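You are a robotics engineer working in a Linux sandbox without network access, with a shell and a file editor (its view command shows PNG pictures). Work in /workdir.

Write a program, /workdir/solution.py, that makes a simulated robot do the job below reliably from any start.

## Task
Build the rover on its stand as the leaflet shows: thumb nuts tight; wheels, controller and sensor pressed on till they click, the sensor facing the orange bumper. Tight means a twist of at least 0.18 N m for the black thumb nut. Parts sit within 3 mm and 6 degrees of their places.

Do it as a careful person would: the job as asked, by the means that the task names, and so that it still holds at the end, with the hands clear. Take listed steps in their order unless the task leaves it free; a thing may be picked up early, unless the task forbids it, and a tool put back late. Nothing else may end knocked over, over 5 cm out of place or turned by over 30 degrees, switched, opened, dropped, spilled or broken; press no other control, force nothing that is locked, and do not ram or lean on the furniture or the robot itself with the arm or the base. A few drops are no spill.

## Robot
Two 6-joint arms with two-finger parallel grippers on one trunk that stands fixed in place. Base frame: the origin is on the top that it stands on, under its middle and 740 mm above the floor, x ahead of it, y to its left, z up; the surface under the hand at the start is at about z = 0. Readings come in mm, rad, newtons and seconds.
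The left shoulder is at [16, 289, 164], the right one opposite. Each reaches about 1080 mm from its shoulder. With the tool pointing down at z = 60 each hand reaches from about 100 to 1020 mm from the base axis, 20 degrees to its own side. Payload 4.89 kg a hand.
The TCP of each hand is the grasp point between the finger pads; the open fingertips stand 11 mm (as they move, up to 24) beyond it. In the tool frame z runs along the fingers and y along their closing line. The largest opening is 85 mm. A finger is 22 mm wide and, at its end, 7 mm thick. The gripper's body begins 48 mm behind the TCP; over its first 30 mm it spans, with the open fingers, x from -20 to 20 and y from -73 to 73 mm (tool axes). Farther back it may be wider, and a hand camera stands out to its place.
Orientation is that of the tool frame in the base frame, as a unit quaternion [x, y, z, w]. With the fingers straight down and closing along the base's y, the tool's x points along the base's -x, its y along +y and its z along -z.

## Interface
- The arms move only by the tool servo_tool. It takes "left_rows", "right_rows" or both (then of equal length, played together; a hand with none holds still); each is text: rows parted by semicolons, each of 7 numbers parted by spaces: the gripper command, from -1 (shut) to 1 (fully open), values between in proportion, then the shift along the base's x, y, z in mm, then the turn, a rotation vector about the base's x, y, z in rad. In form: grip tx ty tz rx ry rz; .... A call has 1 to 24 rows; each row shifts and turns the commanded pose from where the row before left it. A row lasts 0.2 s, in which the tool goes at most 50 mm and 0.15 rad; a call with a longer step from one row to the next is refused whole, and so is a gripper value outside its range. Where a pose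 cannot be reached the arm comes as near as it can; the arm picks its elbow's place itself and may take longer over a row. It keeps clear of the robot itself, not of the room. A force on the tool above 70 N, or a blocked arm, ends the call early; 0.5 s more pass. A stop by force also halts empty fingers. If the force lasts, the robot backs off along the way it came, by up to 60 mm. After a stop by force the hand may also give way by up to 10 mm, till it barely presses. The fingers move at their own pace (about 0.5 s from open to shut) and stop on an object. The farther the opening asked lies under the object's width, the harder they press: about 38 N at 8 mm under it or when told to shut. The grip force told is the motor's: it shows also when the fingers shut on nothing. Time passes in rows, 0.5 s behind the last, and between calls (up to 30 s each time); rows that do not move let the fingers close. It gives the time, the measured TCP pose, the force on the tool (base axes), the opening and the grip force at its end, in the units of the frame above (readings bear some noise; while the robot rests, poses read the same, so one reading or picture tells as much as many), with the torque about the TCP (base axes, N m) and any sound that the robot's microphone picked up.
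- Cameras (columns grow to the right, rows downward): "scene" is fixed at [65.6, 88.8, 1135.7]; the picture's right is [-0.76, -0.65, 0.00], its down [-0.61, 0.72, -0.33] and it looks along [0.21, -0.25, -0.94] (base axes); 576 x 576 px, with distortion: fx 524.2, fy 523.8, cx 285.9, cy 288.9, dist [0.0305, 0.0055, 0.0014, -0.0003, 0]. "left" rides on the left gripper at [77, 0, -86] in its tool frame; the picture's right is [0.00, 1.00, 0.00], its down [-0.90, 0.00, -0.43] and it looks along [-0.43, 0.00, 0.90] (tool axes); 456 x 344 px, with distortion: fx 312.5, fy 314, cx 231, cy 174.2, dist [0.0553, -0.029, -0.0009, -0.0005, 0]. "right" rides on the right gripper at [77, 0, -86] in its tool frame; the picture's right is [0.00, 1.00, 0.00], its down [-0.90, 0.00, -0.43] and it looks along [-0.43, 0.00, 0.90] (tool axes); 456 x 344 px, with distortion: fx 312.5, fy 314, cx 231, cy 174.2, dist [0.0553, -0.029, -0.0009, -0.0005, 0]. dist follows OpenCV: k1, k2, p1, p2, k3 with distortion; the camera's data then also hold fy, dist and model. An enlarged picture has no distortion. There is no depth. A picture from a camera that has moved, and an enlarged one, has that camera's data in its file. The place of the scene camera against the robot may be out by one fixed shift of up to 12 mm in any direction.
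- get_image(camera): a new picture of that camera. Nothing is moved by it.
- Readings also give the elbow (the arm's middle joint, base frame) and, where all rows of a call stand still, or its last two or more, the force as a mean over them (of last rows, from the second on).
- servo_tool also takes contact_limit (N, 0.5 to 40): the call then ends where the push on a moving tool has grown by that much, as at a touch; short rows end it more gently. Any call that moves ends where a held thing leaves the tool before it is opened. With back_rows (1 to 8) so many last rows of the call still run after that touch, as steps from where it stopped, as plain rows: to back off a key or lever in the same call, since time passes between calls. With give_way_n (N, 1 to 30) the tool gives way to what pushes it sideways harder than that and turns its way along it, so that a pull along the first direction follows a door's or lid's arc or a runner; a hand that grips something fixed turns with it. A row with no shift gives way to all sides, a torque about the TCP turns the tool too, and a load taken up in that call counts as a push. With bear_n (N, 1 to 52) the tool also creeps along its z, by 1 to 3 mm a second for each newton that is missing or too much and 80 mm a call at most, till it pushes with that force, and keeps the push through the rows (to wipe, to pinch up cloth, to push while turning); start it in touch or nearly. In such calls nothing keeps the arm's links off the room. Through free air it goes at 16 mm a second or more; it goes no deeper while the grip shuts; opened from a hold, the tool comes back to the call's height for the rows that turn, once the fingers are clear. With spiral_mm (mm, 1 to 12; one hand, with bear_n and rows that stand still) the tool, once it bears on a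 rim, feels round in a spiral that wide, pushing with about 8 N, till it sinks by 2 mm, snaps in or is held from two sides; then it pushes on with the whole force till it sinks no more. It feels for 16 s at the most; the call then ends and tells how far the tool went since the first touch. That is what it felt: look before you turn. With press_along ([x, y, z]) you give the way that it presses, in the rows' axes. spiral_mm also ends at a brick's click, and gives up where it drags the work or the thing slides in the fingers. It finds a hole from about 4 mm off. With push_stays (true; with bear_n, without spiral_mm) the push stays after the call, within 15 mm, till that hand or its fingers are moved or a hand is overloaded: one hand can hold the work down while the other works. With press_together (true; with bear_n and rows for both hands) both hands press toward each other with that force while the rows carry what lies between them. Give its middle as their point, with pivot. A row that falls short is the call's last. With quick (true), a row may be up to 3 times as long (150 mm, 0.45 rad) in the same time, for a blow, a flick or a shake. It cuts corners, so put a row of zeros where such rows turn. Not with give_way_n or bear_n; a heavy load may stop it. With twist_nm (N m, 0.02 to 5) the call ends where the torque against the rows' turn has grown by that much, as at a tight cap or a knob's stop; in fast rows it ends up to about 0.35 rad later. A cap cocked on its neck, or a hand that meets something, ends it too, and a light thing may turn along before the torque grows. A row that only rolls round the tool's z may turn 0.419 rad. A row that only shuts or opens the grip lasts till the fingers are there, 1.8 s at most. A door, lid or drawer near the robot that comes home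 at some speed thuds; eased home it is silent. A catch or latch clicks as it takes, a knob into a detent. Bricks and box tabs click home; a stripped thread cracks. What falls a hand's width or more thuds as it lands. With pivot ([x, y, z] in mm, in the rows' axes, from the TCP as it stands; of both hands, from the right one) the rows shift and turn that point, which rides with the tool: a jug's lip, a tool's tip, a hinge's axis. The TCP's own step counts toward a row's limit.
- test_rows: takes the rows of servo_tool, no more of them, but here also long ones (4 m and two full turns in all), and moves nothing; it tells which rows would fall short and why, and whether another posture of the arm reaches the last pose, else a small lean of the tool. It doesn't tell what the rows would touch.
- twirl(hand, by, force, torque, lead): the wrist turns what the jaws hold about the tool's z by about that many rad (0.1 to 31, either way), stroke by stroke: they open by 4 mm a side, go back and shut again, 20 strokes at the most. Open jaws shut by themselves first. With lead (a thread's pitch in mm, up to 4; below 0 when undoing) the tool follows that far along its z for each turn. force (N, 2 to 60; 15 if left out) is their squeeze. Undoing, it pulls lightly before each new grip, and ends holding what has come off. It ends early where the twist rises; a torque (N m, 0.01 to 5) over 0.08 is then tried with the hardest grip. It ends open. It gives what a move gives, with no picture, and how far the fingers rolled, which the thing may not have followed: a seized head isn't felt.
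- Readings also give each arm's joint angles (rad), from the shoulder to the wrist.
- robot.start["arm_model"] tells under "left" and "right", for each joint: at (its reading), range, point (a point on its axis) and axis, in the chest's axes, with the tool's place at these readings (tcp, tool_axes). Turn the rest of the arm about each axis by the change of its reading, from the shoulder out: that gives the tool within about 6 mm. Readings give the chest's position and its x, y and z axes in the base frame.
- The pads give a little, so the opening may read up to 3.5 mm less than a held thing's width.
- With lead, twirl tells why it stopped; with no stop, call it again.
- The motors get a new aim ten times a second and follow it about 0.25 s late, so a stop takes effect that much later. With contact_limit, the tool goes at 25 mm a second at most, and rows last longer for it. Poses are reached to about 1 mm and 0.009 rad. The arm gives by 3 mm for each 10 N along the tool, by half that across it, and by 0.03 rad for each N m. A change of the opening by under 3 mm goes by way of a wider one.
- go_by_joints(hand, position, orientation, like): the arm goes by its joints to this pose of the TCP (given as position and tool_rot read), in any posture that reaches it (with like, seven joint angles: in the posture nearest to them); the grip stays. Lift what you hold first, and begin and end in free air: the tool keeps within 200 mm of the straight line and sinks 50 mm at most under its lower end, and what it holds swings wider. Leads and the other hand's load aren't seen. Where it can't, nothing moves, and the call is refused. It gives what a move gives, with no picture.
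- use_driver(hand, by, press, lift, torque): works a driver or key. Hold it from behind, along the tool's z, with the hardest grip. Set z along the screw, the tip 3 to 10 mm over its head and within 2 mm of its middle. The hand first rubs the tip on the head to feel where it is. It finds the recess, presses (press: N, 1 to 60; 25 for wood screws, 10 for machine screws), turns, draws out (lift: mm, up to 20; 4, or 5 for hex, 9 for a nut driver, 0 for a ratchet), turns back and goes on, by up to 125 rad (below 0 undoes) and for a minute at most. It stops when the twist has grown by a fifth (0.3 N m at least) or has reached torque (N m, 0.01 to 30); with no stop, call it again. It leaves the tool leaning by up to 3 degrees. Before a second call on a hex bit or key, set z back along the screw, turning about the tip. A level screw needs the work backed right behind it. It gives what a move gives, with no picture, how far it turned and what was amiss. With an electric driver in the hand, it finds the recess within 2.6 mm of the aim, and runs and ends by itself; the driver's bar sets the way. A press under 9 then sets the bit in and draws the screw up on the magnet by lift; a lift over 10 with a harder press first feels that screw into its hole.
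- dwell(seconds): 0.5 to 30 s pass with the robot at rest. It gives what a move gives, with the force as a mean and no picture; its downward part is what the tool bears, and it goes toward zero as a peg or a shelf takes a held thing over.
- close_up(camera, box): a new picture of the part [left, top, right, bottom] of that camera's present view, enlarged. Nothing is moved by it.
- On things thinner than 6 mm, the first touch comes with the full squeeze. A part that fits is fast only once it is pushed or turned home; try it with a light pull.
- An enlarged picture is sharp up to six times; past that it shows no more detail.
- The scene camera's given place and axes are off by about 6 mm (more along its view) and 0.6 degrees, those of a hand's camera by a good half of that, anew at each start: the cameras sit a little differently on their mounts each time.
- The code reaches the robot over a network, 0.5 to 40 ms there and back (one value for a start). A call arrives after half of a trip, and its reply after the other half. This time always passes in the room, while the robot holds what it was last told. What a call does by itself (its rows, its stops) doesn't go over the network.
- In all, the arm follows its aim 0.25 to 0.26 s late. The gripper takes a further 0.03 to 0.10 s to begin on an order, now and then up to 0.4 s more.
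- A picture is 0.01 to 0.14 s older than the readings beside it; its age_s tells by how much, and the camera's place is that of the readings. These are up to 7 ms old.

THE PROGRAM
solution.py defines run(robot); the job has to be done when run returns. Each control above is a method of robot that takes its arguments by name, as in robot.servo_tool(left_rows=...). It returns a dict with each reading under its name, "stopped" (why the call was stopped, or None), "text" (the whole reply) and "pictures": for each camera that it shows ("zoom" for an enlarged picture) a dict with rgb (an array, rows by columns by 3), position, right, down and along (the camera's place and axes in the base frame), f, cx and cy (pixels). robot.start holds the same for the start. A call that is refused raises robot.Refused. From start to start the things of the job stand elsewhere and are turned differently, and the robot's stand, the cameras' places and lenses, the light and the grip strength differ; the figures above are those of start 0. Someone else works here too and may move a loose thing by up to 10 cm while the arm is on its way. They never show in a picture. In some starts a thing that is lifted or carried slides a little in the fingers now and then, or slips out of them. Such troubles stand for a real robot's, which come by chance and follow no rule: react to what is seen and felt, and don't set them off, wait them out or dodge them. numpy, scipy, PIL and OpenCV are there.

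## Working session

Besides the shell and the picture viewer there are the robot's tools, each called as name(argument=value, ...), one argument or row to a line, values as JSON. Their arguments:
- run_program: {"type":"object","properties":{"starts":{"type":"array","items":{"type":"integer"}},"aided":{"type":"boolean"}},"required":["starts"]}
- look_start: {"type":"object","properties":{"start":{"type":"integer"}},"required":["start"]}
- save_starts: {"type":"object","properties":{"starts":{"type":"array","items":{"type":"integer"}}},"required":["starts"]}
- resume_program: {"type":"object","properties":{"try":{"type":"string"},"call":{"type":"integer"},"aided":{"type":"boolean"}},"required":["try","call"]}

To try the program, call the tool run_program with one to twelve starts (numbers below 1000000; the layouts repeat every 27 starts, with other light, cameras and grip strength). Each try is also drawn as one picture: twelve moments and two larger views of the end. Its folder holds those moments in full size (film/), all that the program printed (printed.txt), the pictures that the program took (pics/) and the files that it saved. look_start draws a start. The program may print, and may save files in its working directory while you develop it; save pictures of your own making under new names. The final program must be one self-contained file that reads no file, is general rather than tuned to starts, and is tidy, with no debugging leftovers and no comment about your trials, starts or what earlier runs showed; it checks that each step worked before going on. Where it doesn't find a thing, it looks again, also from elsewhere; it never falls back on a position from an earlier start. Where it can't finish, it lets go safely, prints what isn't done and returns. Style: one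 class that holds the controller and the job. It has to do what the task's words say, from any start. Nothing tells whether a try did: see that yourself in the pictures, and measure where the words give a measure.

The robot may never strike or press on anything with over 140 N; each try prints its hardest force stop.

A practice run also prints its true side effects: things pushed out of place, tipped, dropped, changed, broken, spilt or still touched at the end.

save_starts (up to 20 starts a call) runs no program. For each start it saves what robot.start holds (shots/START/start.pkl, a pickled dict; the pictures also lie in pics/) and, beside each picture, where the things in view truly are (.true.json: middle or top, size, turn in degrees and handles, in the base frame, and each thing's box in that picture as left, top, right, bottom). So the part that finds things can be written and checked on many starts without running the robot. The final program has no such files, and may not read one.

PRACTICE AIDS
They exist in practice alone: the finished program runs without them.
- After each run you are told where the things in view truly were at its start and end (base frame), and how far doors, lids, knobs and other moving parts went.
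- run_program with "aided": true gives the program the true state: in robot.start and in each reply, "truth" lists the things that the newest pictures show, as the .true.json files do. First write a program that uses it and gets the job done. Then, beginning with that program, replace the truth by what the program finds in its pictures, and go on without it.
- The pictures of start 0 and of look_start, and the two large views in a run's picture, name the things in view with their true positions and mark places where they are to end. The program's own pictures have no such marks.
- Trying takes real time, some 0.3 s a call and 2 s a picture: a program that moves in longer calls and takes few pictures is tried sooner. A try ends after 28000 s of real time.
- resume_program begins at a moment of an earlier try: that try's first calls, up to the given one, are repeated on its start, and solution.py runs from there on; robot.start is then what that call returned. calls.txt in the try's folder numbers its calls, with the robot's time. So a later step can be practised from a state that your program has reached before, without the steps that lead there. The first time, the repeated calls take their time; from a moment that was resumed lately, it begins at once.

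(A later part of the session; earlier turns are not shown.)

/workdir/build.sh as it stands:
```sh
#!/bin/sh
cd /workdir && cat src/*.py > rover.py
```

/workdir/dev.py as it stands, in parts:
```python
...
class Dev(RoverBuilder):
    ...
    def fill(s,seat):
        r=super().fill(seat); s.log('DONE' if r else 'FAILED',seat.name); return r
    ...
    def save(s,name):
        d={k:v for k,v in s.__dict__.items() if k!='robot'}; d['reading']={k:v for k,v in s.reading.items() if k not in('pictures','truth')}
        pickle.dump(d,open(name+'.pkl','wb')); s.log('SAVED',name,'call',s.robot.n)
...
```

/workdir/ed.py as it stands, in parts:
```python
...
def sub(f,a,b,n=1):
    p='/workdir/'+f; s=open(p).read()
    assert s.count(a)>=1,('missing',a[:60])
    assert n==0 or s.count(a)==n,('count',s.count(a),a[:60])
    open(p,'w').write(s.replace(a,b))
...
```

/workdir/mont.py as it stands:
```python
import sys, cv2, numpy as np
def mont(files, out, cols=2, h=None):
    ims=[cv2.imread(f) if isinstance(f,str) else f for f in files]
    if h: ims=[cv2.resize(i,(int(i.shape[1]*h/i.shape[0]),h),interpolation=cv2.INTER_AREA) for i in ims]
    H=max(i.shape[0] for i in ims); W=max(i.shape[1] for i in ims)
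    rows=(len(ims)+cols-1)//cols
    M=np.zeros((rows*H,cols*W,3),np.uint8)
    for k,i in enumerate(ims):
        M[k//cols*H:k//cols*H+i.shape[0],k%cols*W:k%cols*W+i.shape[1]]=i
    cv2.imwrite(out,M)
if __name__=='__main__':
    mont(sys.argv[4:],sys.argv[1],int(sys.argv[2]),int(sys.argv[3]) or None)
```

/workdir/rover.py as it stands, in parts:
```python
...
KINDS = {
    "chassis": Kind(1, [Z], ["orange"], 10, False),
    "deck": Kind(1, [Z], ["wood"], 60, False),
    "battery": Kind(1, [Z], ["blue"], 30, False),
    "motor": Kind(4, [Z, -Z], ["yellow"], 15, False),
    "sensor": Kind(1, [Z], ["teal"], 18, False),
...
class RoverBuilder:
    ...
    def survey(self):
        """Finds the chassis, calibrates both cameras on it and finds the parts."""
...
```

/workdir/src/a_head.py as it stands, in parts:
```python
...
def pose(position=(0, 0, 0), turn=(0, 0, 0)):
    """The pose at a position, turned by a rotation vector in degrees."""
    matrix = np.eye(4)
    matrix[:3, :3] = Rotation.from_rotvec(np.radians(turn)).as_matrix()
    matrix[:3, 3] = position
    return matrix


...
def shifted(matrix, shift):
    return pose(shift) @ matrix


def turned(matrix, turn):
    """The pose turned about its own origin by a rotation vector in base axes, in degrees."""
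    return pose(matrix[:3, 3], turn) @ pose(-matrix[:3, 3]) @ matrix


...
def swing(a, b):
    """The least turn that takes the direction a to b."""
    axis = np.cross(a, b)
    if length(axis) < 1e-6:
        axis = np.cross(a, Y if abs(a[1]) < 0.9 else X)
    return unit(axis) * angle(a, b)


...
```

```bash
cd /workdir && cat src/d_ctrl.py
```

```text
# ---------------------------------------------------------------- the robot and the job

CELL = 5.0
GROUND = np.concatenate([pixel_grid(np.arange(-150, 800, CELL), np.arange(-750, 750, CELL)),
                         np.zeros((300, 190, 1))], -1)
CLUTTER_HEIGHT = 280.0
LOOSE_HEIGHT = 62.0
FULL_FRAME = (0, 0, 456, 344)
SURE = 0.74
LOOK_BACK = 85.0
# The point on the chassis that the camera looks at, its distance, and the tool's yaw and pitch.
CALIBRATION_VIEWS = [(0, 0, 270, 50, 10), (30, -80, 250, 0, 0), (20, 90, 260, 0, 30), (-60, 0, 230, -70, 25),
                     (70, 0, 240, -90, -20), (0, 0, 260, -135, 5), (0, 0, 300, -60, 15), (0, 0, 330, 20, -15),
                     (0, 0, 250, -110, 30)]


def cells(points):
    """The index of the ground cells under the points."""
    index = np.round((points[..., :2] - GROUND[0, 0, :2]) / CELL).astype(int)
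    return index[..., 1].clip(0, GROUND.shape[0] - 1), index[..., 0].clip(0, GROUND.shape[1] - 1)


def cheapest_path(cost, start, end):
    """Closely spaced points on a smooth path over the ground that keeps a map of costs low."""
    cost = cost[::2, ::2]
    ids = np.arange(cost.size).reshape(cost.shape)
    pairs = ((ids[:, :-1], ids[:, 1:], 1), (ids[:-1], ids[1:], 1),
             (ids[:-1, :-1], ids[1:, 1:], 1.41), (ids[1:, :-1], ids[:-1, 1:], 1.41))
    a, b = (np.concatenate([pair[k].ravel() for pair in pairs]) for k in (0, 1))
    lengths = np.concatenate([np.full(pair[0].size, pair[2]) for pair in pairs])
    graph = sparse.coo_matrix((lengths * (cost.flat[a] + cost.flat[b]), (a, b)), (cost.size, cost.size))
    first, last = (ids[tuple(index // 2 for index in cells(point))] for point in (start, end))
    onward = dijkstra(graph, directed=False, indices=last, return_predecessors=True)[1]
    nodes = [first]
    while nodes[-1] != last:
        nodes.append(onward[nodes[-1]])
    corners = np.array([start, *GROUND[::2, ::2].reshape(-1, 3)[nodes[1:-1]], end]) * (1, 1, 0)
    smooth = ndimage.gaussian_filter1d(np.pad(corners, ((8, 8), (0, 0)), "reflect", reflect_type="odd"), 2, axis=0)
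    return resample(smooth[8:-8], np.arange(len(corners)), max(40, len(corners)))


def resample(values, marks, count):
    """The rows of values at count places that are evenly spaced along their rising marks."""
    places = np.linspace(marks[0], marks[-1], count)
    return np.column_stack([np.interp(places, marks, column) for column in values.T])


class RoverBuilder:
    """Controls both arms and does the job."""

    def __init__(self, robot):
        self.robot = robot
        self.reading = robot.start
        self.bases = {hand: np.array(robot.start["arm_model"][hand]["point"][0]) * (1, 1, 0) for hand in HANDS}
        self.aim = {hand: self.read_pose(hand) for hand in HANDS}
        self.opening = {hand: OPEN for hand in HANDS}
        self.adrift = set(HANDS)
        self.parked = set()
        self.correction = {hand: np.eye(4) for hand in HANDS}
        self.mat_colours = {hand: [] for hand in HANDS}
        self.chassis = None
        self.chassis_by_hand = {}
        self.parts = []
        self.racks = []
        self.held = None
        self.ground_seen = np.zeros(GROUND.shape[:2], bool)
        self.ground_free = np.zeros(GROUND.shape[:2], bool)
        self.clutter = np.full(GROUND.shape[:2], -np.inf)
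        self.steps = leaflet()

    # ------------------------------------------------------------ moving

    def read_pose(self, hand):
        turn = Rotation.from_quat(self.reading[f"{hand}_tool_rot"]).as_rotvec()
        return pose(self.reading[f"{hand}_position"], np.degrees(turn))

    def rows(self, hand, poses, start):
        grip = np.clip(self.opening[hand] / (OPEN / 2) - 1, -1, 1)
        steps = [np.r_[grip, b[:3, 3] - a[:3, 3], np.radians(turn_between(a, b))]
                 for a, b in zip([start] + poses, poses)]
        return {f"{hand}_rows": ";".join(" ".join(f"{value:.5f}" for value in step) for step in steps)}

    def note(self, hand, reading):
        """Takes a reply after which the commanded pose is no longer known exactly."""
        self.reading = reading
        self.aim[hand] = self.read_pose(hand)
        self.adrift.add(hand)

    def follow(self, hand, poses, **options):
        """Moves the tool through closely spaced poses; tells whether it got to the last one."""
        self.parked.discard(hand)
        for first in range(0, len(poses), 24):
            batch = poses[first:first + 24]
            self.reading = self.robot.servo_tool(**self.rows(hand, batch, self.aim[hand]), **options)
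            self.aim[hand] = batch[-1]
            lag = length(self.read_pose(hand)[:3, 3] - batch[-1][:3, 3])
            if self.reading["stopped"] or lag > 15 or {"bear_n", "give_way_n"} & set(options):
                self.note(hand, self.reading)
                if self.reading["stopped"] or lag > 15:
                    return False
        return True

    def arm_bearing(self, hand, tools):
        """The direction of the arm's plane, and the wrist's place as seen from the arm's base."""
        wrist = (tools[..., :3, 3] - WRIST_LENGTH * tools[..., :3, 2] - self.bases[hand]) * (1, 1, 0)
        offset = HANDS[hand] * np.arcsin(np.minimum(1, WRIST_OFFSET / length(wrist)))
        return np.degrees(np.arctan2(wrist[..., 1], wrist[..., 0]) + offset), wrist

    def roll(self, hand, tools):
        """About how far the arm's last joint is turned in these tool poses."""
        x, z = tools[..., :3, 0], tools[..., :3, 2]
        upright = -(x + x[..., 2:] / np.maximum(1 - z[..., 2:], 1e-6) * z)
        return wrap(np.degrees(np.arctan2(upright[..., 1], upright[..., 0])) - self.arm_bearing(hand, tools)[0])

    def blend(self, hand, start, end, stations, step):
        """Poses through stations (x, y, z and the share of the turn that is done), a row apart each.

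        The tool turns the way that the arm's last joint allows.
        """
        (lean0, roll0), (lean1, roll1) = ((swing(-Z, tool[:3, 2]), self.roll(hand, tool)) for tool in (start, end))

        def poses_at(places):
            tools = np.tile(np.eye(4), (len(places), 1, 1))
            leans = Rotation.from_rotvec(np.radians(lean0 + places[:, 3:] * (lean1 - lean0)))
            tools[:, :3, 3], tools[:, :3, :3] = places[:, :3], leans.as_matrix()
            yaws = roll0 + places[:, 3] * (roll1 - roll0) + self.arm_bearing(hand, tools @ DOWN)[0]
            turns = leans * Rotation.from_rotvec(np.outer(np.radians(yaws), Z))
            tools[:, :3, :3] = turns.as_matrix()
            return tools @ DOWN, np.degrees((turns[1:] * turns[:-1].inv()).magnitude())

        fine = resample(stations, np.arange(len(stations)), 8 * len(stations) + 50)
        effort = np.maximum(length(np.diff(fine[:, :3], axis=0)) / step, poses_at(fine)[1] / 7.8) + 1e-9
        return list(poses_at(resample(fine, np.r_[0, effort.cumsum()], int(effort.sum() + 2)))[0][1:])

    def line(self, hand, start, end, step=30.0):
        return self.blend(hand, start, end, np.array([[*start[:3, 3], 0], [*end[:3, 3], 1]]), step)

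    def move(self, hand, end, step=30.0, **options):
        return self.follow(hand, self.line(hand, self.aim[hand], end, step), **options)

    def set_fingers(self, hand, opening):
        self.opening[hand] = opening
        self.follow(hand, [self.aim[hand]])
        return self.reading[f"{hand}_opening"]

    def rest(self, seconds=0.5):
        self.reading = self.robot.dwell(seconds=seconds)

    def headroom(self, hand, tools):
        """About how far the arm stays from folding up and from meeting its own shoulder or the mast."""
        bearing, side = np.radians(self.arm_bearing(hand, tools)[0]), HANDS[hand]
        inward = side * np.stack([np.sin(bearing), -np.cos(bearing), 0 * bearing], -1)
        foot, shoulder = self.bases[hand], self.bases[hand] + SHOULDER_HEIGHT * Z
        wrist = tools[..., :3, 3] - WRIST_LENGTH * tools[..., :3, 2]
        forearm_end = wrist + side * WRIST_LINK * unit(np.cross(tools[..., :3, 2], inward)) - WRIST_OFFSET * inward
        margins = [length(forearm_end - shoulder) - 160, 790 - length(forearm_end - shoulder),
                   from_segment(0 * Z, foot, forearm_end * (1, 1, 0)) - 160]
        for point, radius in HAND_BALLS:
            centre = tools[..., :3, :3] @ point + tools[..., :3, 3]
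            margins += [from_segment(centre, shoulder, shoulder + WRIST_OFFSET * inward) - radius - 103,
                        from_segment(centre, foot, shoulder) - radius - 103, length(centre[..., :2]) - radius - 60]
        return np.min(margins, 0)

    def strain(self, hand, tools):
        """A cost for how awkward tool poses are for an arm."""
        roll, room = self.roll(hand, tools), self.headroom(hand, tools)
        lean = np.degrees(np.arccos(np.clip(-tools[..., 2, 2], -1, 1)))
        crossing = np.maximum(0, -HANDS[hand] * tools[..., 1, 3] - 130) / 40
        cost = 0.04 * lean + (roll / 200) ** 2 + np.maximum(0, 15 - room) / 5 + crossing
        return np.where((abs(roll) > 165) | (room < -35) | (lean > 62), np.inf, cost)

    def intrusion(self, points):
        """How deep points reach into the space over large things that are not part of the kit."""
        return (self.clutter[cells(points[points[:, 2] < CLUTTER_HEIGHT])]).max(initial=0)

    def route(self, hand, start, end, load=None):
        """Poses that lead from start to end, over the parts and round the clutter.

        load holds points, in the tool's frame, of what the hand carries. A load goes slowly and
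        low, and over bare mat where it can.
        """
        empty = load is None
        tops = np.full(GROUND.shape[:2], 0.0 if not empty else LOOSE_HEIGHT if self.chassis is not None else 130.0)
        if self.chassis is not None:
            spots = skin(self.solids(), 5)
            np.maximum.at(tops, cells(spots), spots[:, 2])
        size = 0 if empty else length(load[:, :2]).max()
        awkward = (np.maximum(0, 310 - length(GROUND - self.bases[hand])) / 12 + np.maximum(0, 220 - length(GROUND)) / 12
                   + np.maximum(0, self.clutter + max(size, 90) + 15) / 15 * (min(start[2, 3], end[2, 3]) < 300))
        if not empty:
            awkward += ndimage.maximum_filter(tops, int(2 * (size + 15) / CELL)) / 14
        path = cheapest_path(1 + awkward, start[:3, 3], end[:3, 3])
        freedom = np.cumsum(1 / (0.3 + awkward[cells(path)]) ** 2)
        share = (freedom - freedom[0]) / (freedom[-1] - freedom[0])
        path[:, 2] = np.linspace(start[2, 3], end[2, 3], len(path)) if empty else 0
        points = hand_points(OPEN if empty else round(self.opening[hand] + 12))[::3]
        points = points if empty else np.r_[points, load[::2]]
        tops = ndimage.maximum_filter(tops, 7) + 11
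        turns = [start] + self.blend(hand, start, end, np.c_[path, share], 8)
        lifts = [max(0, (tops[cells(spots)] - spots[:, 2]).max()) for spots in (carry(tool, points) for tool in turns)]
        places = np.array([tool[:3, 3] for tool in turns])
        nearest = length(path[:, None, :2] - places[None, :, :2])
        heights = (places[:, 2] + lifts - np.maximum(nearest - 8, 0))[:, 1:].max(1)
        path[:, 2] = np.maximum(path[:, 2], heights)
        stations = np.r_[[[*start[:3, 3], 0]], np.c_[path, share], [[*end[:3, 3], 1]]]
        return self.blend(hand, start, end, stations, 38 if empty else 22)

    def reachable(self, hand, poses, start=None):
        """Asks the robot whether the arm gets through the poses, from where it stands now."""
        picks = np.unique(np.linspace(0, len(poses) - 1, 24).round().astype(int))
        try:
            reply = self.robot.test_rows(**self.rows(hand, [poses[k] for k in picks], self.aim[hand]))
        except self.robot.Refused:
            return False
        return "fall short" not in reply["text"]

    def make_way(self, hand):
        """Parks the other arm."""
        for other in set(HANDS) - self.parked - {hand}:
            self.park(other)

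    def park(self, hand):
        self.opening[hand] = OPEN
        self.travel(hand, pointing(45 * HANDS[hand], 0, (360, 600 * HANDS[hand], 340)))
        self.parked.add(hand)

    def travel(self, hand, end, load=None):
        return self.follow(hand, self.route(hand, self.aim[hand], end, load))

    def visit(self, hand, end):
        """Takes the empty hand to a pose for a look, if it can get there."""
        self.make_way(hand)
        poses = self.route(hand, self.aim[hand], end)
        if not self.reachable(hand, poses):
            return False
        self.opening[hand] = OPEN
        return self.follow(hand, poses + [end] * 2)

    # ------------------------------------------------------------ looking

    def solids(self, without=None):
        """Everything known on the table, in the base frame."""
        things = [solid for part in self.parts if part is not without and part is not self.held
                  for solid in placed(SHAPES[part.kind], self.pose_of(part))]
        return things + self.racks + (placed(CHASSIS + STAND, self.chassis) if self.chassis is not None else [])

    def pose_of(self, part):
        return part.pose if part.seat is None else self.chassis @ part.seat.where

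    def picture(self, hand, points=None, margin=12.0):
        """A picture by the hand's camera, enlarged round the given points; None if they are out of view."""
        frame = FULL_FRAME
        if points is not None:
            whole = View(hand, None, self.aim[hand] @ CAMERA_MOUNT, 313.0, 231.0, 174.0, None, None)
            pixels = project(whole, points).clip(0, FULL_FRAME[2:])
            low, high = pixels.min(0), pixels.max(0)
            if (high - low).min() < 2:
                return None
            border = margin * whole.f / length(points.mean(0) - whole.camera[:3, 3]) + 4
            half = np.minimum(max(((high - low) / 2 + border) / (4, 3)).clip(10) * np.array([4, 3]), (228, 172))
            middle = ((low + high) / 2).clip(half, FULL_FRAME[2:] - half)
            frame = np.r_[middle - half, middle + half]
        shot = self.robot.close_up(camera=hand, box=[int(value) for value in frame])["pictures"]["zoom"]
        camera = np.eye(4)
        camera[:3, :3] = Rotation.from_matrix(np.array([shot["right"], shot["down"], shot["along"]]).T).as_matrix()
        camera[:3, 3] = shot["position"]
        tool = camera @ inverse(CAMERA_MOUNT)
        if hand in self.adrift:
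            self.aim[hand] = tool
            self.adrift.discard(hand)
        rgb = np.asarray(shot["rgb"], np.float32)
        red, green, blue = rgb.reshape(-1, 3).T
        mat = (green > 1.04 * red) & (green < 1.6 * red) & (green > 1.06 * blue) & (green > 40)
        if points is None and (mat.mean() > 0.25 or not self.mat_colours[hand]):
            self.mat_colours[hand].append(np.median(rgb.reshape(-1, 3)[mat], 0) if mat.any() else MAT_COLOUR)
        rgb = rgb * (MAT_COLOUR / np.median(self.mat_colours[hand], 0)).astype(np.float32)
        blockers = placed(fingers(self.reading[f"{hand}_opening"]), tool)
        return View(hand, rgb, camera @ self.correction[hand], shot["f"], shot["cx"] - 0.5, shot["cy"] - 0.5,
                    tool, blockers)

    def among_things(self, view, without=None):
        """The view with all that is known to stand in the way."""
        return view._replace(blockers=view.blockers + self.bulk(SURE, without))

    def find_chassis(self, view):
        """The chassis' pose in a view, or None."""
        postures = [pose(PLATE_HEIGHT * Z, yaw * Z) for yaw in range(0, 360, 10)]
        for pixel in spot_marks(view, "chassis", cover(view, view.blockers))[:4]:
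            guess = best_matches(view, "chassis", pixel, postures, 130)[0].pose
            fit = fit_pose([view], CHASSIS, guess, (10, 10, 5, 0.2, 0.2, 5), (10, 7, 4, 2, 1.5))
            if fit.agreement > 0.55 and fit.shown > 0.5:
                return fit.pose
        return None

    def calibrate(self, hand):
        """Looks at the chassis from several sides to learn the true place of the hand's camera."""
        side, views, guesses = HANDS[hand], [], []
        for x, y, reach, yaw, pitch in CALIBRATION_VIEWS:
            target = carry(self.chassis, (x, y * side, 0))
            if len(views) < 6 and self.visit(hand, aimed(target, reach, side * yaw, pitch)):
                self.rest()
                view = self.picture(hand)
                pixel = project(view, self.chassis[:3, 3])
                guess = match(view, "chassis", pixel, [shifted(self.chassis, -self.chassis[:3, 3] * (1, 1, 0))], 20)
                fits = [fit_pose([view], CHASSIS, start, (6, 6, 6, 0.5, 0.5, 2), reaches)
                        for start in (guess[0].pose, self.chassis) for reaches in ((6, 4, 2, 1.2), (3, 3, 2, 1.2))]
                fit = max(fits, key=lambda each: each.agreement)
                if fit.agreement > 0.65:
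                    views.append(view)
                    guesses.append(fit.pose)
        if len(views) < 4:
            return False
        correction, self.chassis, misfit = fit_camera(views, guesses)
        self.chassis_by_hand[hand] = self.chassis
        self.correction[hand] = self.correction[hand] @ correction
        return misfit < 0.3

    def postures(self, kind, ups, floor=0.0):
        return [resting(kind, up, yaw, floor + (6 if kind == "wheel" and abs(up[2]) < 0.1 else 0))
                for up in ups for yaw in ((0,) if KINDS[kind].round and abs(up[2]) > 0.99 else range(0, 360, 15))]

    def identify(self, view, kind, pixel, ups):
        """Fits a part that lies on the mat near a pixel."""
        size, fits = max(4.0, KINDS[kind].radius / 6), [Fit(None, 0.0, 0.0)]
        for _, share, guess in best_matches(view, kind, pixel, self.postures(kind, ups), max(8, 0.9 * KINDS[kind].radius))[:3]:
            if share > 0.1:
                fits.append(fit_pose([view], SHAPES[kind], guess, (5, 5, 0.3, 0.3, 0.3, 10), (size, size, 2.5, 1.5, 1)))
        return max(fits, key=quality)

    def missing(self, kind, least=0.0):
        """How many parts of a kind have not been seen at least that well."""
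        return KINDS[kind].count - sum(part.kind == kind and part.quality >= least for part in self.parts)

    def scan(self, hand):
        """Looks for parts that lie as usual and are not yet surely known, from where the hand stands."""
        whole = self.picture(hand)
        for kind in (kind for kind in list(KINDS)[1:] if self.missing(kind, SURE)):
            hidden = cover(whole, whole.blockers + self.bulk(SURE))
            for pixel in spot_marks(whole, kind, hidden)[:14]:
                fit = self.identify(self.among_things(whole), kind, pixel, KINDS[kind].ups)
                if quality(fit) < 0.4 or self.occupied(kind, fit.pose, self.bulk(SURE)):
                    continue
                close = self.picture(hand, carry(fit.pose, SKINS[kind]))
                if close is not None:
                    pixel = project(close, fit.pose[:3, 3])
                    self.add_part(kind, self.identify(self.among_things(close), kind, pixel, KINDS[kind].ups))
                if not self.missing(kind, SURE):
                    break
        return whole

    def suspects(self, view, kind):
        """The points at which a view shows a kind's paints where nothing known has them."""
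        alike = set(KINDS[kind].marks) | ({"plate", None} if "black" in KINDS[kind].marks else set())
        known = [solid for solid in self.solids() if solid.paint in alike and solid.half.max() > 3]
        pixels = spot_marks(view, kind, cover(view, view.blockers + known))[:20]
        if not len(pixels):
            return []
        eye, ways = view.camera[:3, 3], rays(view, pixels)
        reach = np.minimum(depths(self.bulk(), eye, ways).min(0), eye[2] / np.maximum(-ways[:, 2], 1e-3))
        points = eye + ways * (reach - 14)[:, None]
        return [point for point in points if self.clutter[cells(point)] < 0 and length(point[:2]) > 75
                and min(length((point - base)[:2]) for base in self.bases.values()) > 85]

    def look_round(self, point, reach):
        """Yields the hand each time that its camera looks at a point from another side."""
        sides = [(hand, yaw, pitch, aimed(point, reach, yaw, pitch))
                 for hand in HANDS for yaw in range(0, 360, 30) for pitch in (-15, 0, 25, 50)]
        costs = np.array([self.strain(hand, tool) - 0.02 * abs(pitch) + 0.01 * length(turn_between(self.aim[hand], tool))
                          + self.intrusion(carry(tool, hand_points(OPEN))) / 8 + 2 * (hand in self.parked)
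                          + self.in_shadow(tool, point) for hand, _, pitch, tool in sides])
        looks = np.array([(tool @ CAMERA_MOUNT)[:3, 2] for *_, tool in sides])
        for _ in range(10):
            best = costs.argmin()
            hand, tool = sides[best][0], sides[best][3]
            costs += 6 * (looks @ looks[best] > np.cos(np.radians(24)))
            costs[best] = np.inf
            if self.visit(hand, tool):
                costs += [0 if other == hand else 3 for other, *_ in sides]
                yield hand

    def in_shadow(self, tool, point):
        """A cost for known things that hide a point from the camera."""
        eye = carry(tool, CAMERA_MOUNT[:3, 3])
        sight = point + 8 * np.array(ALL_AXES) - eye
        return 8 * (depths(self.bulk(), eye, unit(sight)).min(0) < length(sight) - 12).mean()

    def examine(self, kind, point):
        """Looks closely at a point from three sides for a part in any pose."""
        views, size = [], length(SKINS[kind]).max()
        for hand in self.look_round(point, 190 + size):
            self.rest()
            view = self.picture(hand, point + size * np.array(ALL_AXES), 22)
            views += [self.among_things(view)] if view else []
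            if len(views) == 3:
                break
        if len(views) > 1:
            fit = locate(views, kind, point)
            self.trace_locate(views, kind, fit)
            self.add_part(kind, fit)

    def search(self, kind, near=None):
        """Looks for a part that has fallen or was moved: round a point first, and then everywhere."""
        def stations():
            if near is not None:
                yield from islice(self.look_round(near * (1, 1, 0) + 20 * Z, 330), 3)
            for hand in sorted(HANDS, key=lambda name: name in self.parked):
                yield from (hand for tool in self.lookouts(hand) if self.visit(hand, tool))
            yield from islice(self.look_round(self.chassis[:3, 3], 300), 6)

        tried, wanted = [], self.missing(kind) - 1
        for hand in stations():
            whole = self.scan(hand)
            points = self.suspects(whole, kind)
            if near is not None:
                points.sort(key=lambda point: length(point - near))
            for point in points[:2]:
                if self.missing(kind) > wanted and all(length(point - other) > 20 for other in tried):
                    tried.append(point)
                    self.examine(kind, point)
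            if self.missing(kind) <= wanted:
                return True
        return False

    def bulk(self, least=0.0, without=None):
        """The larger solids of the chassis and of the parts that were seen at least that well."""
        things = [solid for part in self.parts if part.quality >= least and part is not without and part is not self.held
                  for solid in placed(SHAPES[part.kind], self.pose_of(part))]
        return [solid for solid in things + placed(CHASSIS + STAND, self.chassis) if solid.half.min() > 1.6]

    @staticmethod
    def occupied(kind, where, solids):
        """Whether a part in this pose would lie inside one of the solids."""
        return distance_to(carry(where, 0.6 * SKINS[kind][::4]), solids) < -1.0

    def add_part(self, kind, fit):
        """Takes a find in; of rival finds, the better seen ones stay."""
        if quality(fit) < 0.55 or self.occupied(kind, fit.pose, self.bulk(min(quality(fit), SURE))):
            return
        self.parts = [part for part in self.parts if part.quality >= SURE
                      or not self.occupied(kind, fit.pose, placed(SHAPES[part.kind], part.pose))]
        self.parts.append(SimpleNamespace(kind=kind, pose=fit.pose, quality=quality(fit), seat=None))
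        if self.missing(kind) < 0:
            self.forget(min((part for part in self.parts if part.kind == kind and part.seat is None),
                            key=lambda part: part.quality))
        if kind == "wheel" and fit.pose[2, 3] > 31:
            self.racks += placed(RACK, axes(unit(fit.pose[:3, 2] * (1, 1, 0)), Z, fit.pose[:3, 3] * (1, 1, 0)))

    def forget(self, part):
        self.parts = [other for other in self.parts if other is not part]

    def map_ground(self, view):
        """Notes where the bare mat shows; large areas where it never does are clutter."""
        pixels = project(view, GROUND)
        shown = sample(cover(view, view.blockers), pixels) < 0.01
        self.ground_seen |= shown
        self.ground_free |= shown & (sample(likeness(tones(cv2.blur(view.rgb, (3, 3))), "mat"), pixels) > 0.6)
        known = np.zeros_like(shown)
        known[cells(skin(self.solids(), 4))] = True
        other = self.ground_seen & ~self.ground_free & ~ndimage.binary_dilation(known, iterations=2)
        other = ndimage.binary_opening(ndimage.binary_closing(other, np.ones((4, 4))), np.ones((10, 10)))
        other = ndimage.binary_closing(other, np.ones((15, 15)))
        other |= ~self.ground_seen & (GROUND[..., 0] > 500)
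        self.clutter = CELL * (ndimage.distance_transform_edt(other) - ndimage.distance_transform_edt(~other))

    def lookouts(self, hand):
        side = HANDS[hand]
        return [shifted(tool, np.array([x, y * side, 440]) - carry(tool, CAMERA_MOUNT[:3, 3]))
                for x, y, yaw, pitch in ((240, 90, 0, 28), (420, 100, 0, 18), (400, 390, 0, 18), (240, 300, 0, 32))
                for tool in [pointing(yaw * side, pitch)]]

    def survey(self):
        """Finds the chassis, calibrates both cameras on it and finds the parts."""
        for hand in HANDS:
            self.move(hand, shifted(self.aim[hand], max(0, 350 - self.aim[hand][2, 3]) * Z))
        for hand in HANDS:
            for tool in self.lookouts(hand):
                if self.chassis is None and self.visit(hand, tool):
                    self.chassis = self.find_chassis(self.picture(hand))
            if self.chassis is None or not (self.calibrate(hand) or self.calibrate(hand)):
                return False
            for tool in self.lookouts(hand):
                if self.visit(hand, tool):
                    self.map_ground(self.scan(hand))
        return True
```

```bash
cd /workdir && cat src/e_job.py; cat dv.py; cat ed.py
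```

```text
    # ------------------------------------------------------------ planning

    def crowding(self, tool, width, solids, gaps):
        """A cost for how near the hand comes to things, and the widest of the finger gaps that fits."""
        if carry(tool, hand_points(width))[:, 2].min() < 1.0:
            return np.inf, 0
        for rank, gap in enumerate(gaps):
            points = carry(tool, hand_points(min(width + gap, OPEN)))
            room = min(distance_to(points, solids), 6)
            if room > (2.0 if gap != gaps[-1] else 0.9):
                return 0.7 * rank + (6 - room) ** 2 / 10 + self.intrusion(points) / 8, min(width + gap, OPEN)
        return np.inf, 0

    def plans(self, part, targets, way, accepts=None, tries=12):
        """Yields ways to take a part to one of the targets (pose, cost), the best first.

        A plan that the caller marks as refused at its "pick" or "place" end makes similar ones dearer.
        """
        holds = [hold for hold in grasps(part.kind) if -(part.pose @ hold.tool)[2, 2] > 0.45]
        holds = [hold for hold in holds if accepts is None or accepts(hold)]
        if not holds or not targets:
            return
        names, solids = list(HANDS), self.solids(without=part)
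        tools = np.array([hold.tool for hold in holds])
        picks, places = part.pose @ tools, np.array([target for target, _ in targets]) @ tools[:, None]
        costs = np.array([self.strain(hand, picks)[:, None] + self.strain(hand, places) + 0.3 * (hand in self.parked)
                          for hand in names])
        costs += np.array([hold.cost for hold in holds])[:, None] + [cost for _, cost in targets]
        known = {}

        def crowding(tool, width, gaps):
            key = (tuple(tool.round(2).ravel()), gaps)
            if key not in known:
                known[key] = self.crowding(tool, width, solids, gaps)
            return known[key]

        for _ in range(tries):
            best = SimpleNamespace(cost=np.inf)
            for index in np.argsort(costs, axis=None):
                h, k, t = np.unravel_index(index, costs.shape)
                if costs[h, k, t] >= best.cost or len(known) > 2500:
                    break
                width = holds[k].width
                at_pick, opening = crowding(picks[k], width, (14, 6))
                if costs[h, k, t] + at_pick >= best.cost:
                    continue
                at_place, release = crowding(places[k, t], width, (8, 4))
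                if costs[h, k, t] + at_pick + at_place < best.cost:
                    best = SimpleNamespace(
                        cost=costs[h, k, t] + at_pick + at_place, hand=names[h], part=part, hold=tools[k], width=width,
                        opening=opening, release=release, target=targets[t][0], way=way, refused=None)
            if best.cost == np.inf:
                return
            yield best
            ends = picks[:, None] if best.refused == "pick" else places
            bad = (part.pose if best.refused == "pick" else best.target) @ best.hold
            alike = (ends[..., :3, :3] * bad[:3, :3]).sum((-1, -2)) > 1 + 2 * np.cos(np.radians(35))
            costs[names.index(best.hand)] += 0.3 + 4.0 * (alike & (length(ends[..., :3, 3] - bad[:3, 3]) < 60))

    def first_reachable(self, plans):
        """The first plan that the arm can carry out, or None."""
        for plan in plans:
            hand, pick, place = plan.hand, plan.part.pose @ plan.hold, plan.target @ plan.hold
            self.make_way(hand)
            lookout, raised = backed(pick, LOOK_BACK), shifted(pick, 60 * Z)
            there = self.route(hand, self.aim[hand], lookout) + [pick] * 6 + [raised]
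            if not self.reachable(hand, there):
                plan.refused = "pick"
            elif not self.reachable(hand, there + self.route(hand, raised, shifted(place, -15 * plan.way))
                                    + [place] * 8 + [backed(place, 50)]):
                plan.refused = "place"
            else:
                return plan
        return None

    def way_out(self, plan, tool):
        """The sideways shift that frees a held part from under an overhang, so that it can be lifted."""
        points = np.r_[carry(plan.part.pose, SKINS[plan.part.kind]), carry(tool, hand_points(plan.width))]
        solids = self.solids(without=plan.part)
        needed = min(1.0, distance_to(points + 3 * Z, solids) - 0.3)

        def room(shift):
            stops = [shift / 2 + 3 * Z] + [shift + rise * Z for rise in range(3, 70, 6)]
            return min(distance_to(points + stop, solids) for stop in stops)

        shifts = [0 * Z] + [size * heading(a) for size in (8, 16, 28, 45) for a in range(0, 360, 45)]
        return next((shift for shift in shifts if room(shift) >= needed), 0 * Z)

    def free_spots(self, part):
        """A few places on the mat, with their costs, where a part can be laid down and gripped again."""
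        taken = (self.clutter > 0) | ~self.ground_seen
        taken[cells(skin(self.solids(without=part), 5))] = True
        taken |= distance(placed([box((0, 0, -PLATE_HEIGHT), (220, 190, 9))], self.chassis)[0], GROUND) < 0
        room = ndimage.distance_transform_edt(~taken) * CELL - length(SKINS[part.kind][:, :2]).max()
        reach = np.min([length(GROUND - base) for base in self.bases.values()], 0)
        cost = (np.maximum(0, 45 - room) / 6 + np.maximum(0, 330 - reach) / 15 + np.maximum(0, 200 - GROUND[..., 0]) / 15
                + length((GROUND - part.pose[:3, 3])[..., :2]) / 400)
        cost[room < 8] = np.inf
        spots = []
        while len(spots) < 4 and np.isfinite(cost.min()):
            best = np.unravel_index(cost.argmin(), cost.shape)
            spots.append((GROUND[best], cost[best]))
            cost[length(GROUND - GROUND[best]) < 80] = np.inf
        return spots

    def plan_regrasp(self, part, seat):
        """A plan that lays a part down in the open, turned as far as it can toward the way it goes in."""
        targets = [(shifted(resting(part.kind, up, yaw), spot), cost + self.off_upright(up, seat) / 8)
                   for spot, cost in self.free_spots(part) for up in STABLE_UPS[part.kind] for yaw in range(0, 360, 30)]
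        return self.first_reachable(self.plans(part, targets, -Z))

    @staticmethod
    def off_upright(up, seat):
        """How far a part with this axis pointing up has to be tipped to go into the seat."""
        return min(angle(up, target[2, :3]) for target in same_poses(seat.kind, seat.where))

    def loose(self, kind):
        return [part for part in self.parts if part.kind == kind and part.seat is None]

    def plan_mounting(self, seat):
        """A plan that takes one of the loose parts straight to the seat, or None."""
        targets = [(target, 0.0) for target in same_poses(seat.kind, self.chassis @ seat.where)]
        accepts = (lambda hold: hold.tool[2, 2] < -0.999) if seat.kind == "nut" else None
        way = self.chassis[:3, :3] @ seat.way
        options = [next(self.plans(part, targets, way, accepts), None) for part in self.loose(seat.kind)]
        for option in sorted(filter(None, options), key=lambda plan: plan.cost):
            plan = self.first_reachable(self.plans(option.part, targets, way, accepts))
            if plan:
                return plan
        return None

    def in_the_way(self, seat):
        """A loose part that would hinder the seat's part, or be hard to reach once that is on."""
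        where = self.chassis @ seat.where
        space = [solid for out in (0, 12) for solid in placed(SHAPES[seat.kind], where @ pose(-out * seat.way @ seat.where[:3, :3]))]
        for part in self.parts:
            points = carry(part.pose, SKINS[part.kind])
            on_chassis = part.pose[2, 3] > PLATE_HEIGHT and length(part.pose[:2, 3] - self.chassis[:2, 3]) < 125
            if part.seat is None and part.kind != seat.kind and (on_chassis or any(
                    distance_to(points + rise * Z, space) < 7.9 for rise in (0, 15, 30) if seat.kind == "wheel")):
                return part
        return None

    # ------------------------------------------------------------ handling parts

    def sight(self, hand, part):
        """Measures a loose part anew; tells whether it still lies about where it did."""
        view = self.picture(hand, carry(part.pose, SKINS[part.kind]))
        if view is None:
            return False
        view = self.among_things(view, part)
        fit = max((fit_pose([view], SHAPES[part.kind], part.pose, (4, 4, 0.1, 0.1, 0.1, 4), reaches)
                   for reaches in ((5, 3, 1.5, 0.8), (2, 1.5, 0.8))), key=quality)
        self.trace("sight", view, part.kind, fit, part.pose)
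        if fit.agreement < 0.62 or fit.shown < 0.25:
            return False
        if KINDS[part.kind].round:
            fit = fit._replace(pose=shifted(part.pose, fit.pose[:3, 3] - part.pose[:3, 3]))
            fit = fit._replace(pose=turned(fit.pose, swing(part.pose[:3, 2], fit.pose[:3, 2])))
        part.pose = fit.pose
        return True

    def lose(self, hand, part, near):
        """Gives a part up as lost, takes the hand out of the way and looks for the part again."""
        self.held = None
        self.forget(part)
        self.move(hand, shifted(self.aim[hand], 50 * Z), 15)
        self.search(part.kind, near)

    def holds(self, plan):
        """Whether the fingers are still as far apart as the part is wide; if not, it is looked for."""
        if abs(self.reading[f"{plan.hand}_opening"] - plan.width + 1) < 3 and "left the tool" not in str(self.reading["stopped"]):
            return True
        self.lose(plan.hand, plan.part, carry(self.aim[plan.hand], plan.grip[:3, 3]))
        return False

    def pick(self, plan):
        """Grips the plan's part and lifts it; tells whether the hand then holds it."""
        hand, part = plan.hand, plan.part
        self.opening[hand] = OPEN
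        if not self.travel(hand, backed(part.pose @ plan.hold, LOOK_BACK)):
            return False
        self.rest()
        if not self.sight(hand, part):
            self.lose(hand, part, part.pose[:3, 3])
            return False
        tool = part.pose @ plan.hold
        self.opening[hand] = plan.opening
        near = backed(tool, 45)
        arrived = self.follow(hand, self.line(hand, self.aim[hand], near, 15) + [near])
        if arrived and self.move(hand, tool, 5, contact_limit=10):
            tool = self.settle(hand, tool, tool[:3, 2], 1.2)
            arrived = abs(self.set_fingers(hand, max(plan.width - 12, 0)) - plan.width + 1) < 3
            if not arrived:
                self.set_fingers(hand, plan.opening)
        else:
            arrived = False
        if not arrived:
            self.withdraw(hand, 50)
            self.lose(hand, part, part.pose[:3, 3])
            return False
        grip = inverse(tool) @ part.pose
        plan.grip = shifted(grip, (inverse(plan.hold) - grip)[1, 3] * Y)
        shift = self.way_out(plan, tool)
        self.held = part
        if shift.any():
            self.move(hand, shifted(self.aim[hand], 3 * Z), 3)
            self.move(hand, shifted(self.aim[hand], shift), 5, contact_limit=10)
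        return self.holds(plan)

    def withdraw(self, hand, by):
        self.move(hand, backed(self.aim[hand], by), 15)

    def release(self, plan):
        self.set_fingers(plan.hand, plan.release)
        self.held = None
        self.withdraw(plan.hand, 70)

    def settle(self, hand, goal, way, tolerance):
        """Nudges the tool till it truly stands on the line along way through the goal; gives its pose."""
        for attempt in range(4):
            tool = self.picture(hand, carry(goal, [(-20, -20, 20), (20, 20, 20)])).tool
            miss, twist = goal[:3, 3] - tool[:3, 3], turn_between(tool, goal)
            on_line = length(np.cross(miss, way)) < tolerance + 0.1 * attempt
            if attempt == 3 or length(miss) > 8 or (on_line and length(miss) < 1.2 and length(twist) < 0.3):
                return tool
            gain = 1.0 if length(miss) > 1.5 else 0.6
            self.move(hand, shifted(turned(self.aim[hand], twist * (length(twist) > 0.2)), gain * miss))
            self.rest()

    def check_chassis(self, hand):
        """Measures the chassis anew, as it has some play on its stand."""
        view = self.picture(hand)
        if self.held is not None:
            view = view._replace(blockers=view.blockers + placed(SHAPES[self.held.kind], self.held.pose))
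        shape = CHASSIS + [solid for part in self.parts if part.seat is not None
                           for solid in placed(SHAPES[part.kind], part.seat.where)]
        self.chassis = self.chassis_by_hand[hand]
        fit = fit_pose([view], shape, self.chassis, (0.3, 0.3, 0.02, 0.01, 0.01, 0.1), (2, 1.2, 0.8))
        self.trace("chassis", view, shape, fit, self.chassis)
        if fit.agreement > 0.5:
            self.chassis = turned(fit.pose, swing(fit.pose[:3, 2], Z))

    def check_grip(self, plan):
        """Measures how the part sits in the fingers, where it may have slid; tells whether that is sure."""
        kind = plan.part.kind
        view = self.picture(plan.hand, carry(self.aim[plan.hand] @ plan.grip, SKINS[kind]), 8)
        guess, tool_axes = view.tool @ plan.grip, view.tool[:3, :3]
        fit = fit_pose([view], SHAPES[kind], guess, (0.3, 0.4, 0.1, 0.1, 0.3, 0.3), (1.5, 1, 0.8), tool_axes)
        for shift, turn in product((0 * Z, 3 * Z, 4 * X, -4 * X), (0, -7, 7)):
            if fit.agreement > 0.85:
                break
            start = view.tool @ pose(shift + 12 * Z, turn * Y) @ pose(-12 * Z) @ plan.grip
            rival = fit_pose([view], SHAPES[kind], start, (3, 0.4, 3, 0.2, 6, 0.3), (4, 2.5, 1.5, 1, 0.8), tool_axes)
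            if rival.agreement > fit.agreement + 0.08 and rival.shown > 0.7 * fit.shown:
                fit = rival
        self.trace("grip", view, kind, fit, guess)
        if fit.agreement < 0.55:
            return False
        plan.part.pose, plan.grip = fit.pose, inverse(view.tool) @ fit.pose
        return True

    def bring(self, plan, target):
        """Carries the held part to a pose; tells whether it is still held there."""
        for _ in range(2):
            if self.travel(plan.hand, target @ inverse(plan.grip), carry(plan.grip, SKINS[plan.part.kind])):
                self.rest()
                break
            if not self.holds(plan):
                return False
        return self.holds(plan)

    def lay_down(self, plan):
        """Sets the held part down on the mat at the plan's target."""
        hand = plan.hand
        if not self.bring(plan, shifted(plan.target, 10 * Z)):
            return
        self.check_grip(plan)
        above = shifted(plan.target, 6 * Z) @ inverse(plan.grip)
        if self.move(hand, above, 4, contact_limit=4):
            self.move(hand, shifted(above, -8 * Z), 2, contact_limit=3)
        self.release(plan)
        plan.part.pose = plan.target

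    def put_back(self, plan, seat):
        """Lays the held part down on the mat, so that it can be gripped anew."""
        kind, hand = plan.part.kind, plan.hand
        up = max(STABLE_UPS[kind], key=lambda axis: axis @ plan.target[2, :3])
        upright = turned(plan.target, swing(plan.target[:3, :3] @ up, Z))
        upright[:3, 3] = resting(kind, up)[:3, 3]
        targets = [(shifted(turned(upright, yaw * Z), spot), cost + abs(yaw) / 90)
                   for spot, cost in self.free_spots(plan.part) for yaw in range(-90, 91, 45)]
        plan.target = min(targets, key=lambda each: each[1] + self.strain(hand, each[0] @ inverse(plan.grip)))[0]
        self.lay_down(plan)

    # ------------------------------------------------------------ mounting parts

    def mount(self, plan, seat):
        """Takes the held part to its seat and fits it there; tells whether it then sits right."""
        hand, where = plan.hand, inverse(self.chassis) @ plan.target

        def before_seat(gap):
            return shifted(self.chassis @ where, -gap * plan.way)

        if not self.bring(plan, before_seat(seat.entry + 10)):
            return False
        for _ in range(3):
            if not self.check_grip(plan):
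                break
            self.check_chassis(hand)
            ready = before_seat(seat.entry + 2.5) @ inverse(plan.grip)
            self.move(hand, ready, 4)
            self.rest()
            self.settle(hand, ready, plan.way, 0.45)
            if not self.holds(plan):
                return False
            seated = before_seat(0) @ inverse(plan.grip)
            if self.fit_in(plan, seat, seated):
                return self.finish(plan, seat)
            if not self.holds(plan):
                return False
            self.move(hand, shifted(self.aim[hand], -(seat.entry + 10 - self.gap(plan, seated)) * plan.way), 4)
            if not self.holds(plan):
                return False
        self.put_back(plan, seat)
        return False

    def gap(self, plan, seated):
        """How far the tool still is from the pose at which its part is seated."""
        return (seated[:3, 3] - self.read_pose(plan.hand)[:3, 3]) @ plan.way

    def fit_in(self, plan, seat, seated):
        """Lowers the held part into its seat, feeling for the way if it lands on a rim."""
        hand = plan.hand
        self.move(hand, shifted(self.aim[hand], (seat.entry + 5.5) * plan.way), 3, contact_limit=12)
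        self.trace_state(plan, "in", seated)
        if self.gap(plan, seated) > 2.5 and "left the tool" not in str(self.reading["stopped"]):
            self.follow(hand, [self.aim[hand]], bear_n=12, spiral_mm=4, press_along=list(plan.way))
            self.trace_state(plan, "spiral", seated)
        return self.gap(plan, seated) < 2.5

    def finish(self, plan, seat):
        """Lets go of a fitted part and checks by eye that it sits in its place."""
        hand, part = plan.hand, plan.part
        self.release(plan)
        self.set_fingers(hand, OPEN)
        where = self.chassis @ seat.where
        view = self.among_things(self.picture(hand, carry(where, SKINS[seat.kind])), part)
        fit = fit_pose([view], SHAPES[seat.kind], where, (1, 1, 0.5, 1, 1, 1))
        self.trace("seat", view, seat.kind, fit, where)
        if fit.agreement < 0.55 or length(fit.pose[:3, 3] - where[:3, 3]) > 2.5:
            self.lose(hand, part, where[:3, 3])
            return False
        part.seat, part.quality, seat.part = seat, 1.0, part
        return True

    def fill(self, seat):
        """Gets a part into the seat, whatever it takes; tells whether that worked."""
        for _ in range(12):
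            if not self.loose(seat.kind) and not self.search(seat.kind):
                return False
            hindrance = self.in_the_way(seat)
            plan = None if hindrance else self.plan_mounting(seat)
            if plan:
                if self.pick(plan) and self.mount(plan, seat):
                    return True
                continue
            parts = [hindrance] if hindrance else sorted(
                self.loose(seat.kind), key=lambda part: self.off_upright(part.pose[2, :3], seat))
            for part in parts:
                goal = seat if part.kind == seat.kind else next(
                    other for step in self.steps for other in step if other.kind == part.kind and other.part is None)
                plan = self.plan_regrasp(part, goal)
                if plan:
                    break
            else:
                return False
            if self.pick(plan):
                self.lay_down(plan)
        return False

    def trace(self, *a):
        pass

    trace_locate = trace_state = trace
from rover import *
import rover, pickle
from mont import mont
np.set_printoptions(precision=2,suppress=True,linewidth=200)
def mk(p,fix=np.eye(4)):
    R=Rotation.from_matrix(np.array([p['right'],p['down'],p['along']]).T).as_matrix()
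    M=np.eye(4); M[:3,:3]=R; M[:3,3]=p['position']
    return View(p['hand'],p['rgb'].astype(np.float32),M@fix,p['f'],p['cx']-.5,p['cy']-.5,None,[])
def overlay(v,items,scale=1.5,text=''):
    im=cv2.resize(np.clip(v.rgb[:,:,::-1],0,255).astype(np.uint8),None,fx=scale,fy=scale,interpolation=cv2.INTER_CUBIC)
    im=(255*(im/255.)**0.7).astype(np.uint8)
    for shape,M in items:
        eye=v.camera[:3,3]; P,N,c=visible_outline(shape,carry(inverse(M),eye),length(eye-M[:3,3])/v.f*7,placed(v.blockers,inverse(M))); P=P[c]
        for u in project(v,carry(M,P)):
            if abs(u).max()<2000: cv2.circle(im,tuple(np.round(((u+.5)*scale-.5)*8).astype(int).tolist()),6,(255,0,255),-1,cv2.LINE_AA,3)
    cv2.putText(im,text,(3,14),0,0.5,(0,255,255),1)
    return im
def show(M): return np.r_[M[:3,3],turn_between(np.eye(4),M)].round(2)
def gain(v):
    w=v.rgb; m=(w[...,1]>1.08*w[...,0])&(w[...,1]>1.1*w[...,2]); return (MAT_COLOUR/np.median(w[m],0)).astype(np.float32)
def truth(st):
    import json,glob
    seen={}
    for f in sorted(glob.glob(f'/workdir/shots/{st}/pics/*.true.json')):
        for t in json.load(open(f))['things']: seen[(t['name'],tuple(t['centre']))]=t
    return list(seen.values())
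import re
def sub(f,a,b,n=1):
    p='/workdir/'+f; s=open(p).read()
    assert s.count(a)>=1,('missing',a[:60])
    assert n==0 or s.count(a)==n,('count',s.count(a),a[:60])
    open(p,'w').write(s.replace(a,b))
def func(f,name,new):
    """replace a top-level function or method by name"""
    p='/workdir/'+f; s=open(p).read()
    m=re.search(r'^( *)def %s\(.*?(?=^\s*\n(?:\1(?:def |@|# ---|class )| {0,%d}\S)|\Z)'%(name,0),s,re.S|re.M); assert m,name
    open(p,'w').write(s[:m.start()]+new.strip('\n')+'\n'*bool(new.strip())+s[m.end():])
```

```bash
cd /workdir && python3 - <<'E'
from ed import *
sub('src/e_job.py','''        if KINDS[part.kind].round:
            fit = fit._replace(pose=shifted(part.pose, fit.pose[:3, 3] - part.pose[:3, 3]))
            fit = fit._replace(pose=turned(fit.pose, swing(part.pose[:3, 2], fit.pose[:3, 2])))
        part.pose = fit.pose
''','''        unspun = shifted(turned(part.pose, swing(part.pose[:3, 2], fit.pose[:3, 2])), (fit.pose - part.pose)[:3, 3])
        part.pose = unspun if KINDS[part.kind].round else fit.pose
''')
E
./build.sh
cat > solution.py <<'E'
import sys
sys.path.insert(0,'/workdir')
from dev import *
def run(robot):
    b=Dev(robot)
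    try:
        ok=b.survey(); b.save('survey')
        for k,step in enumerate(b.steps[:4]):
            for seat in step:
                if not b.fill(seat): return
            b.save('step%d'%k)
    except Exception:
        import traceback; traceback.print_exc(file=sys.stdout)
    finally:
        print('cpu',time.process_time()); print('\n'*3000)
E
```

```text
(no output)
```

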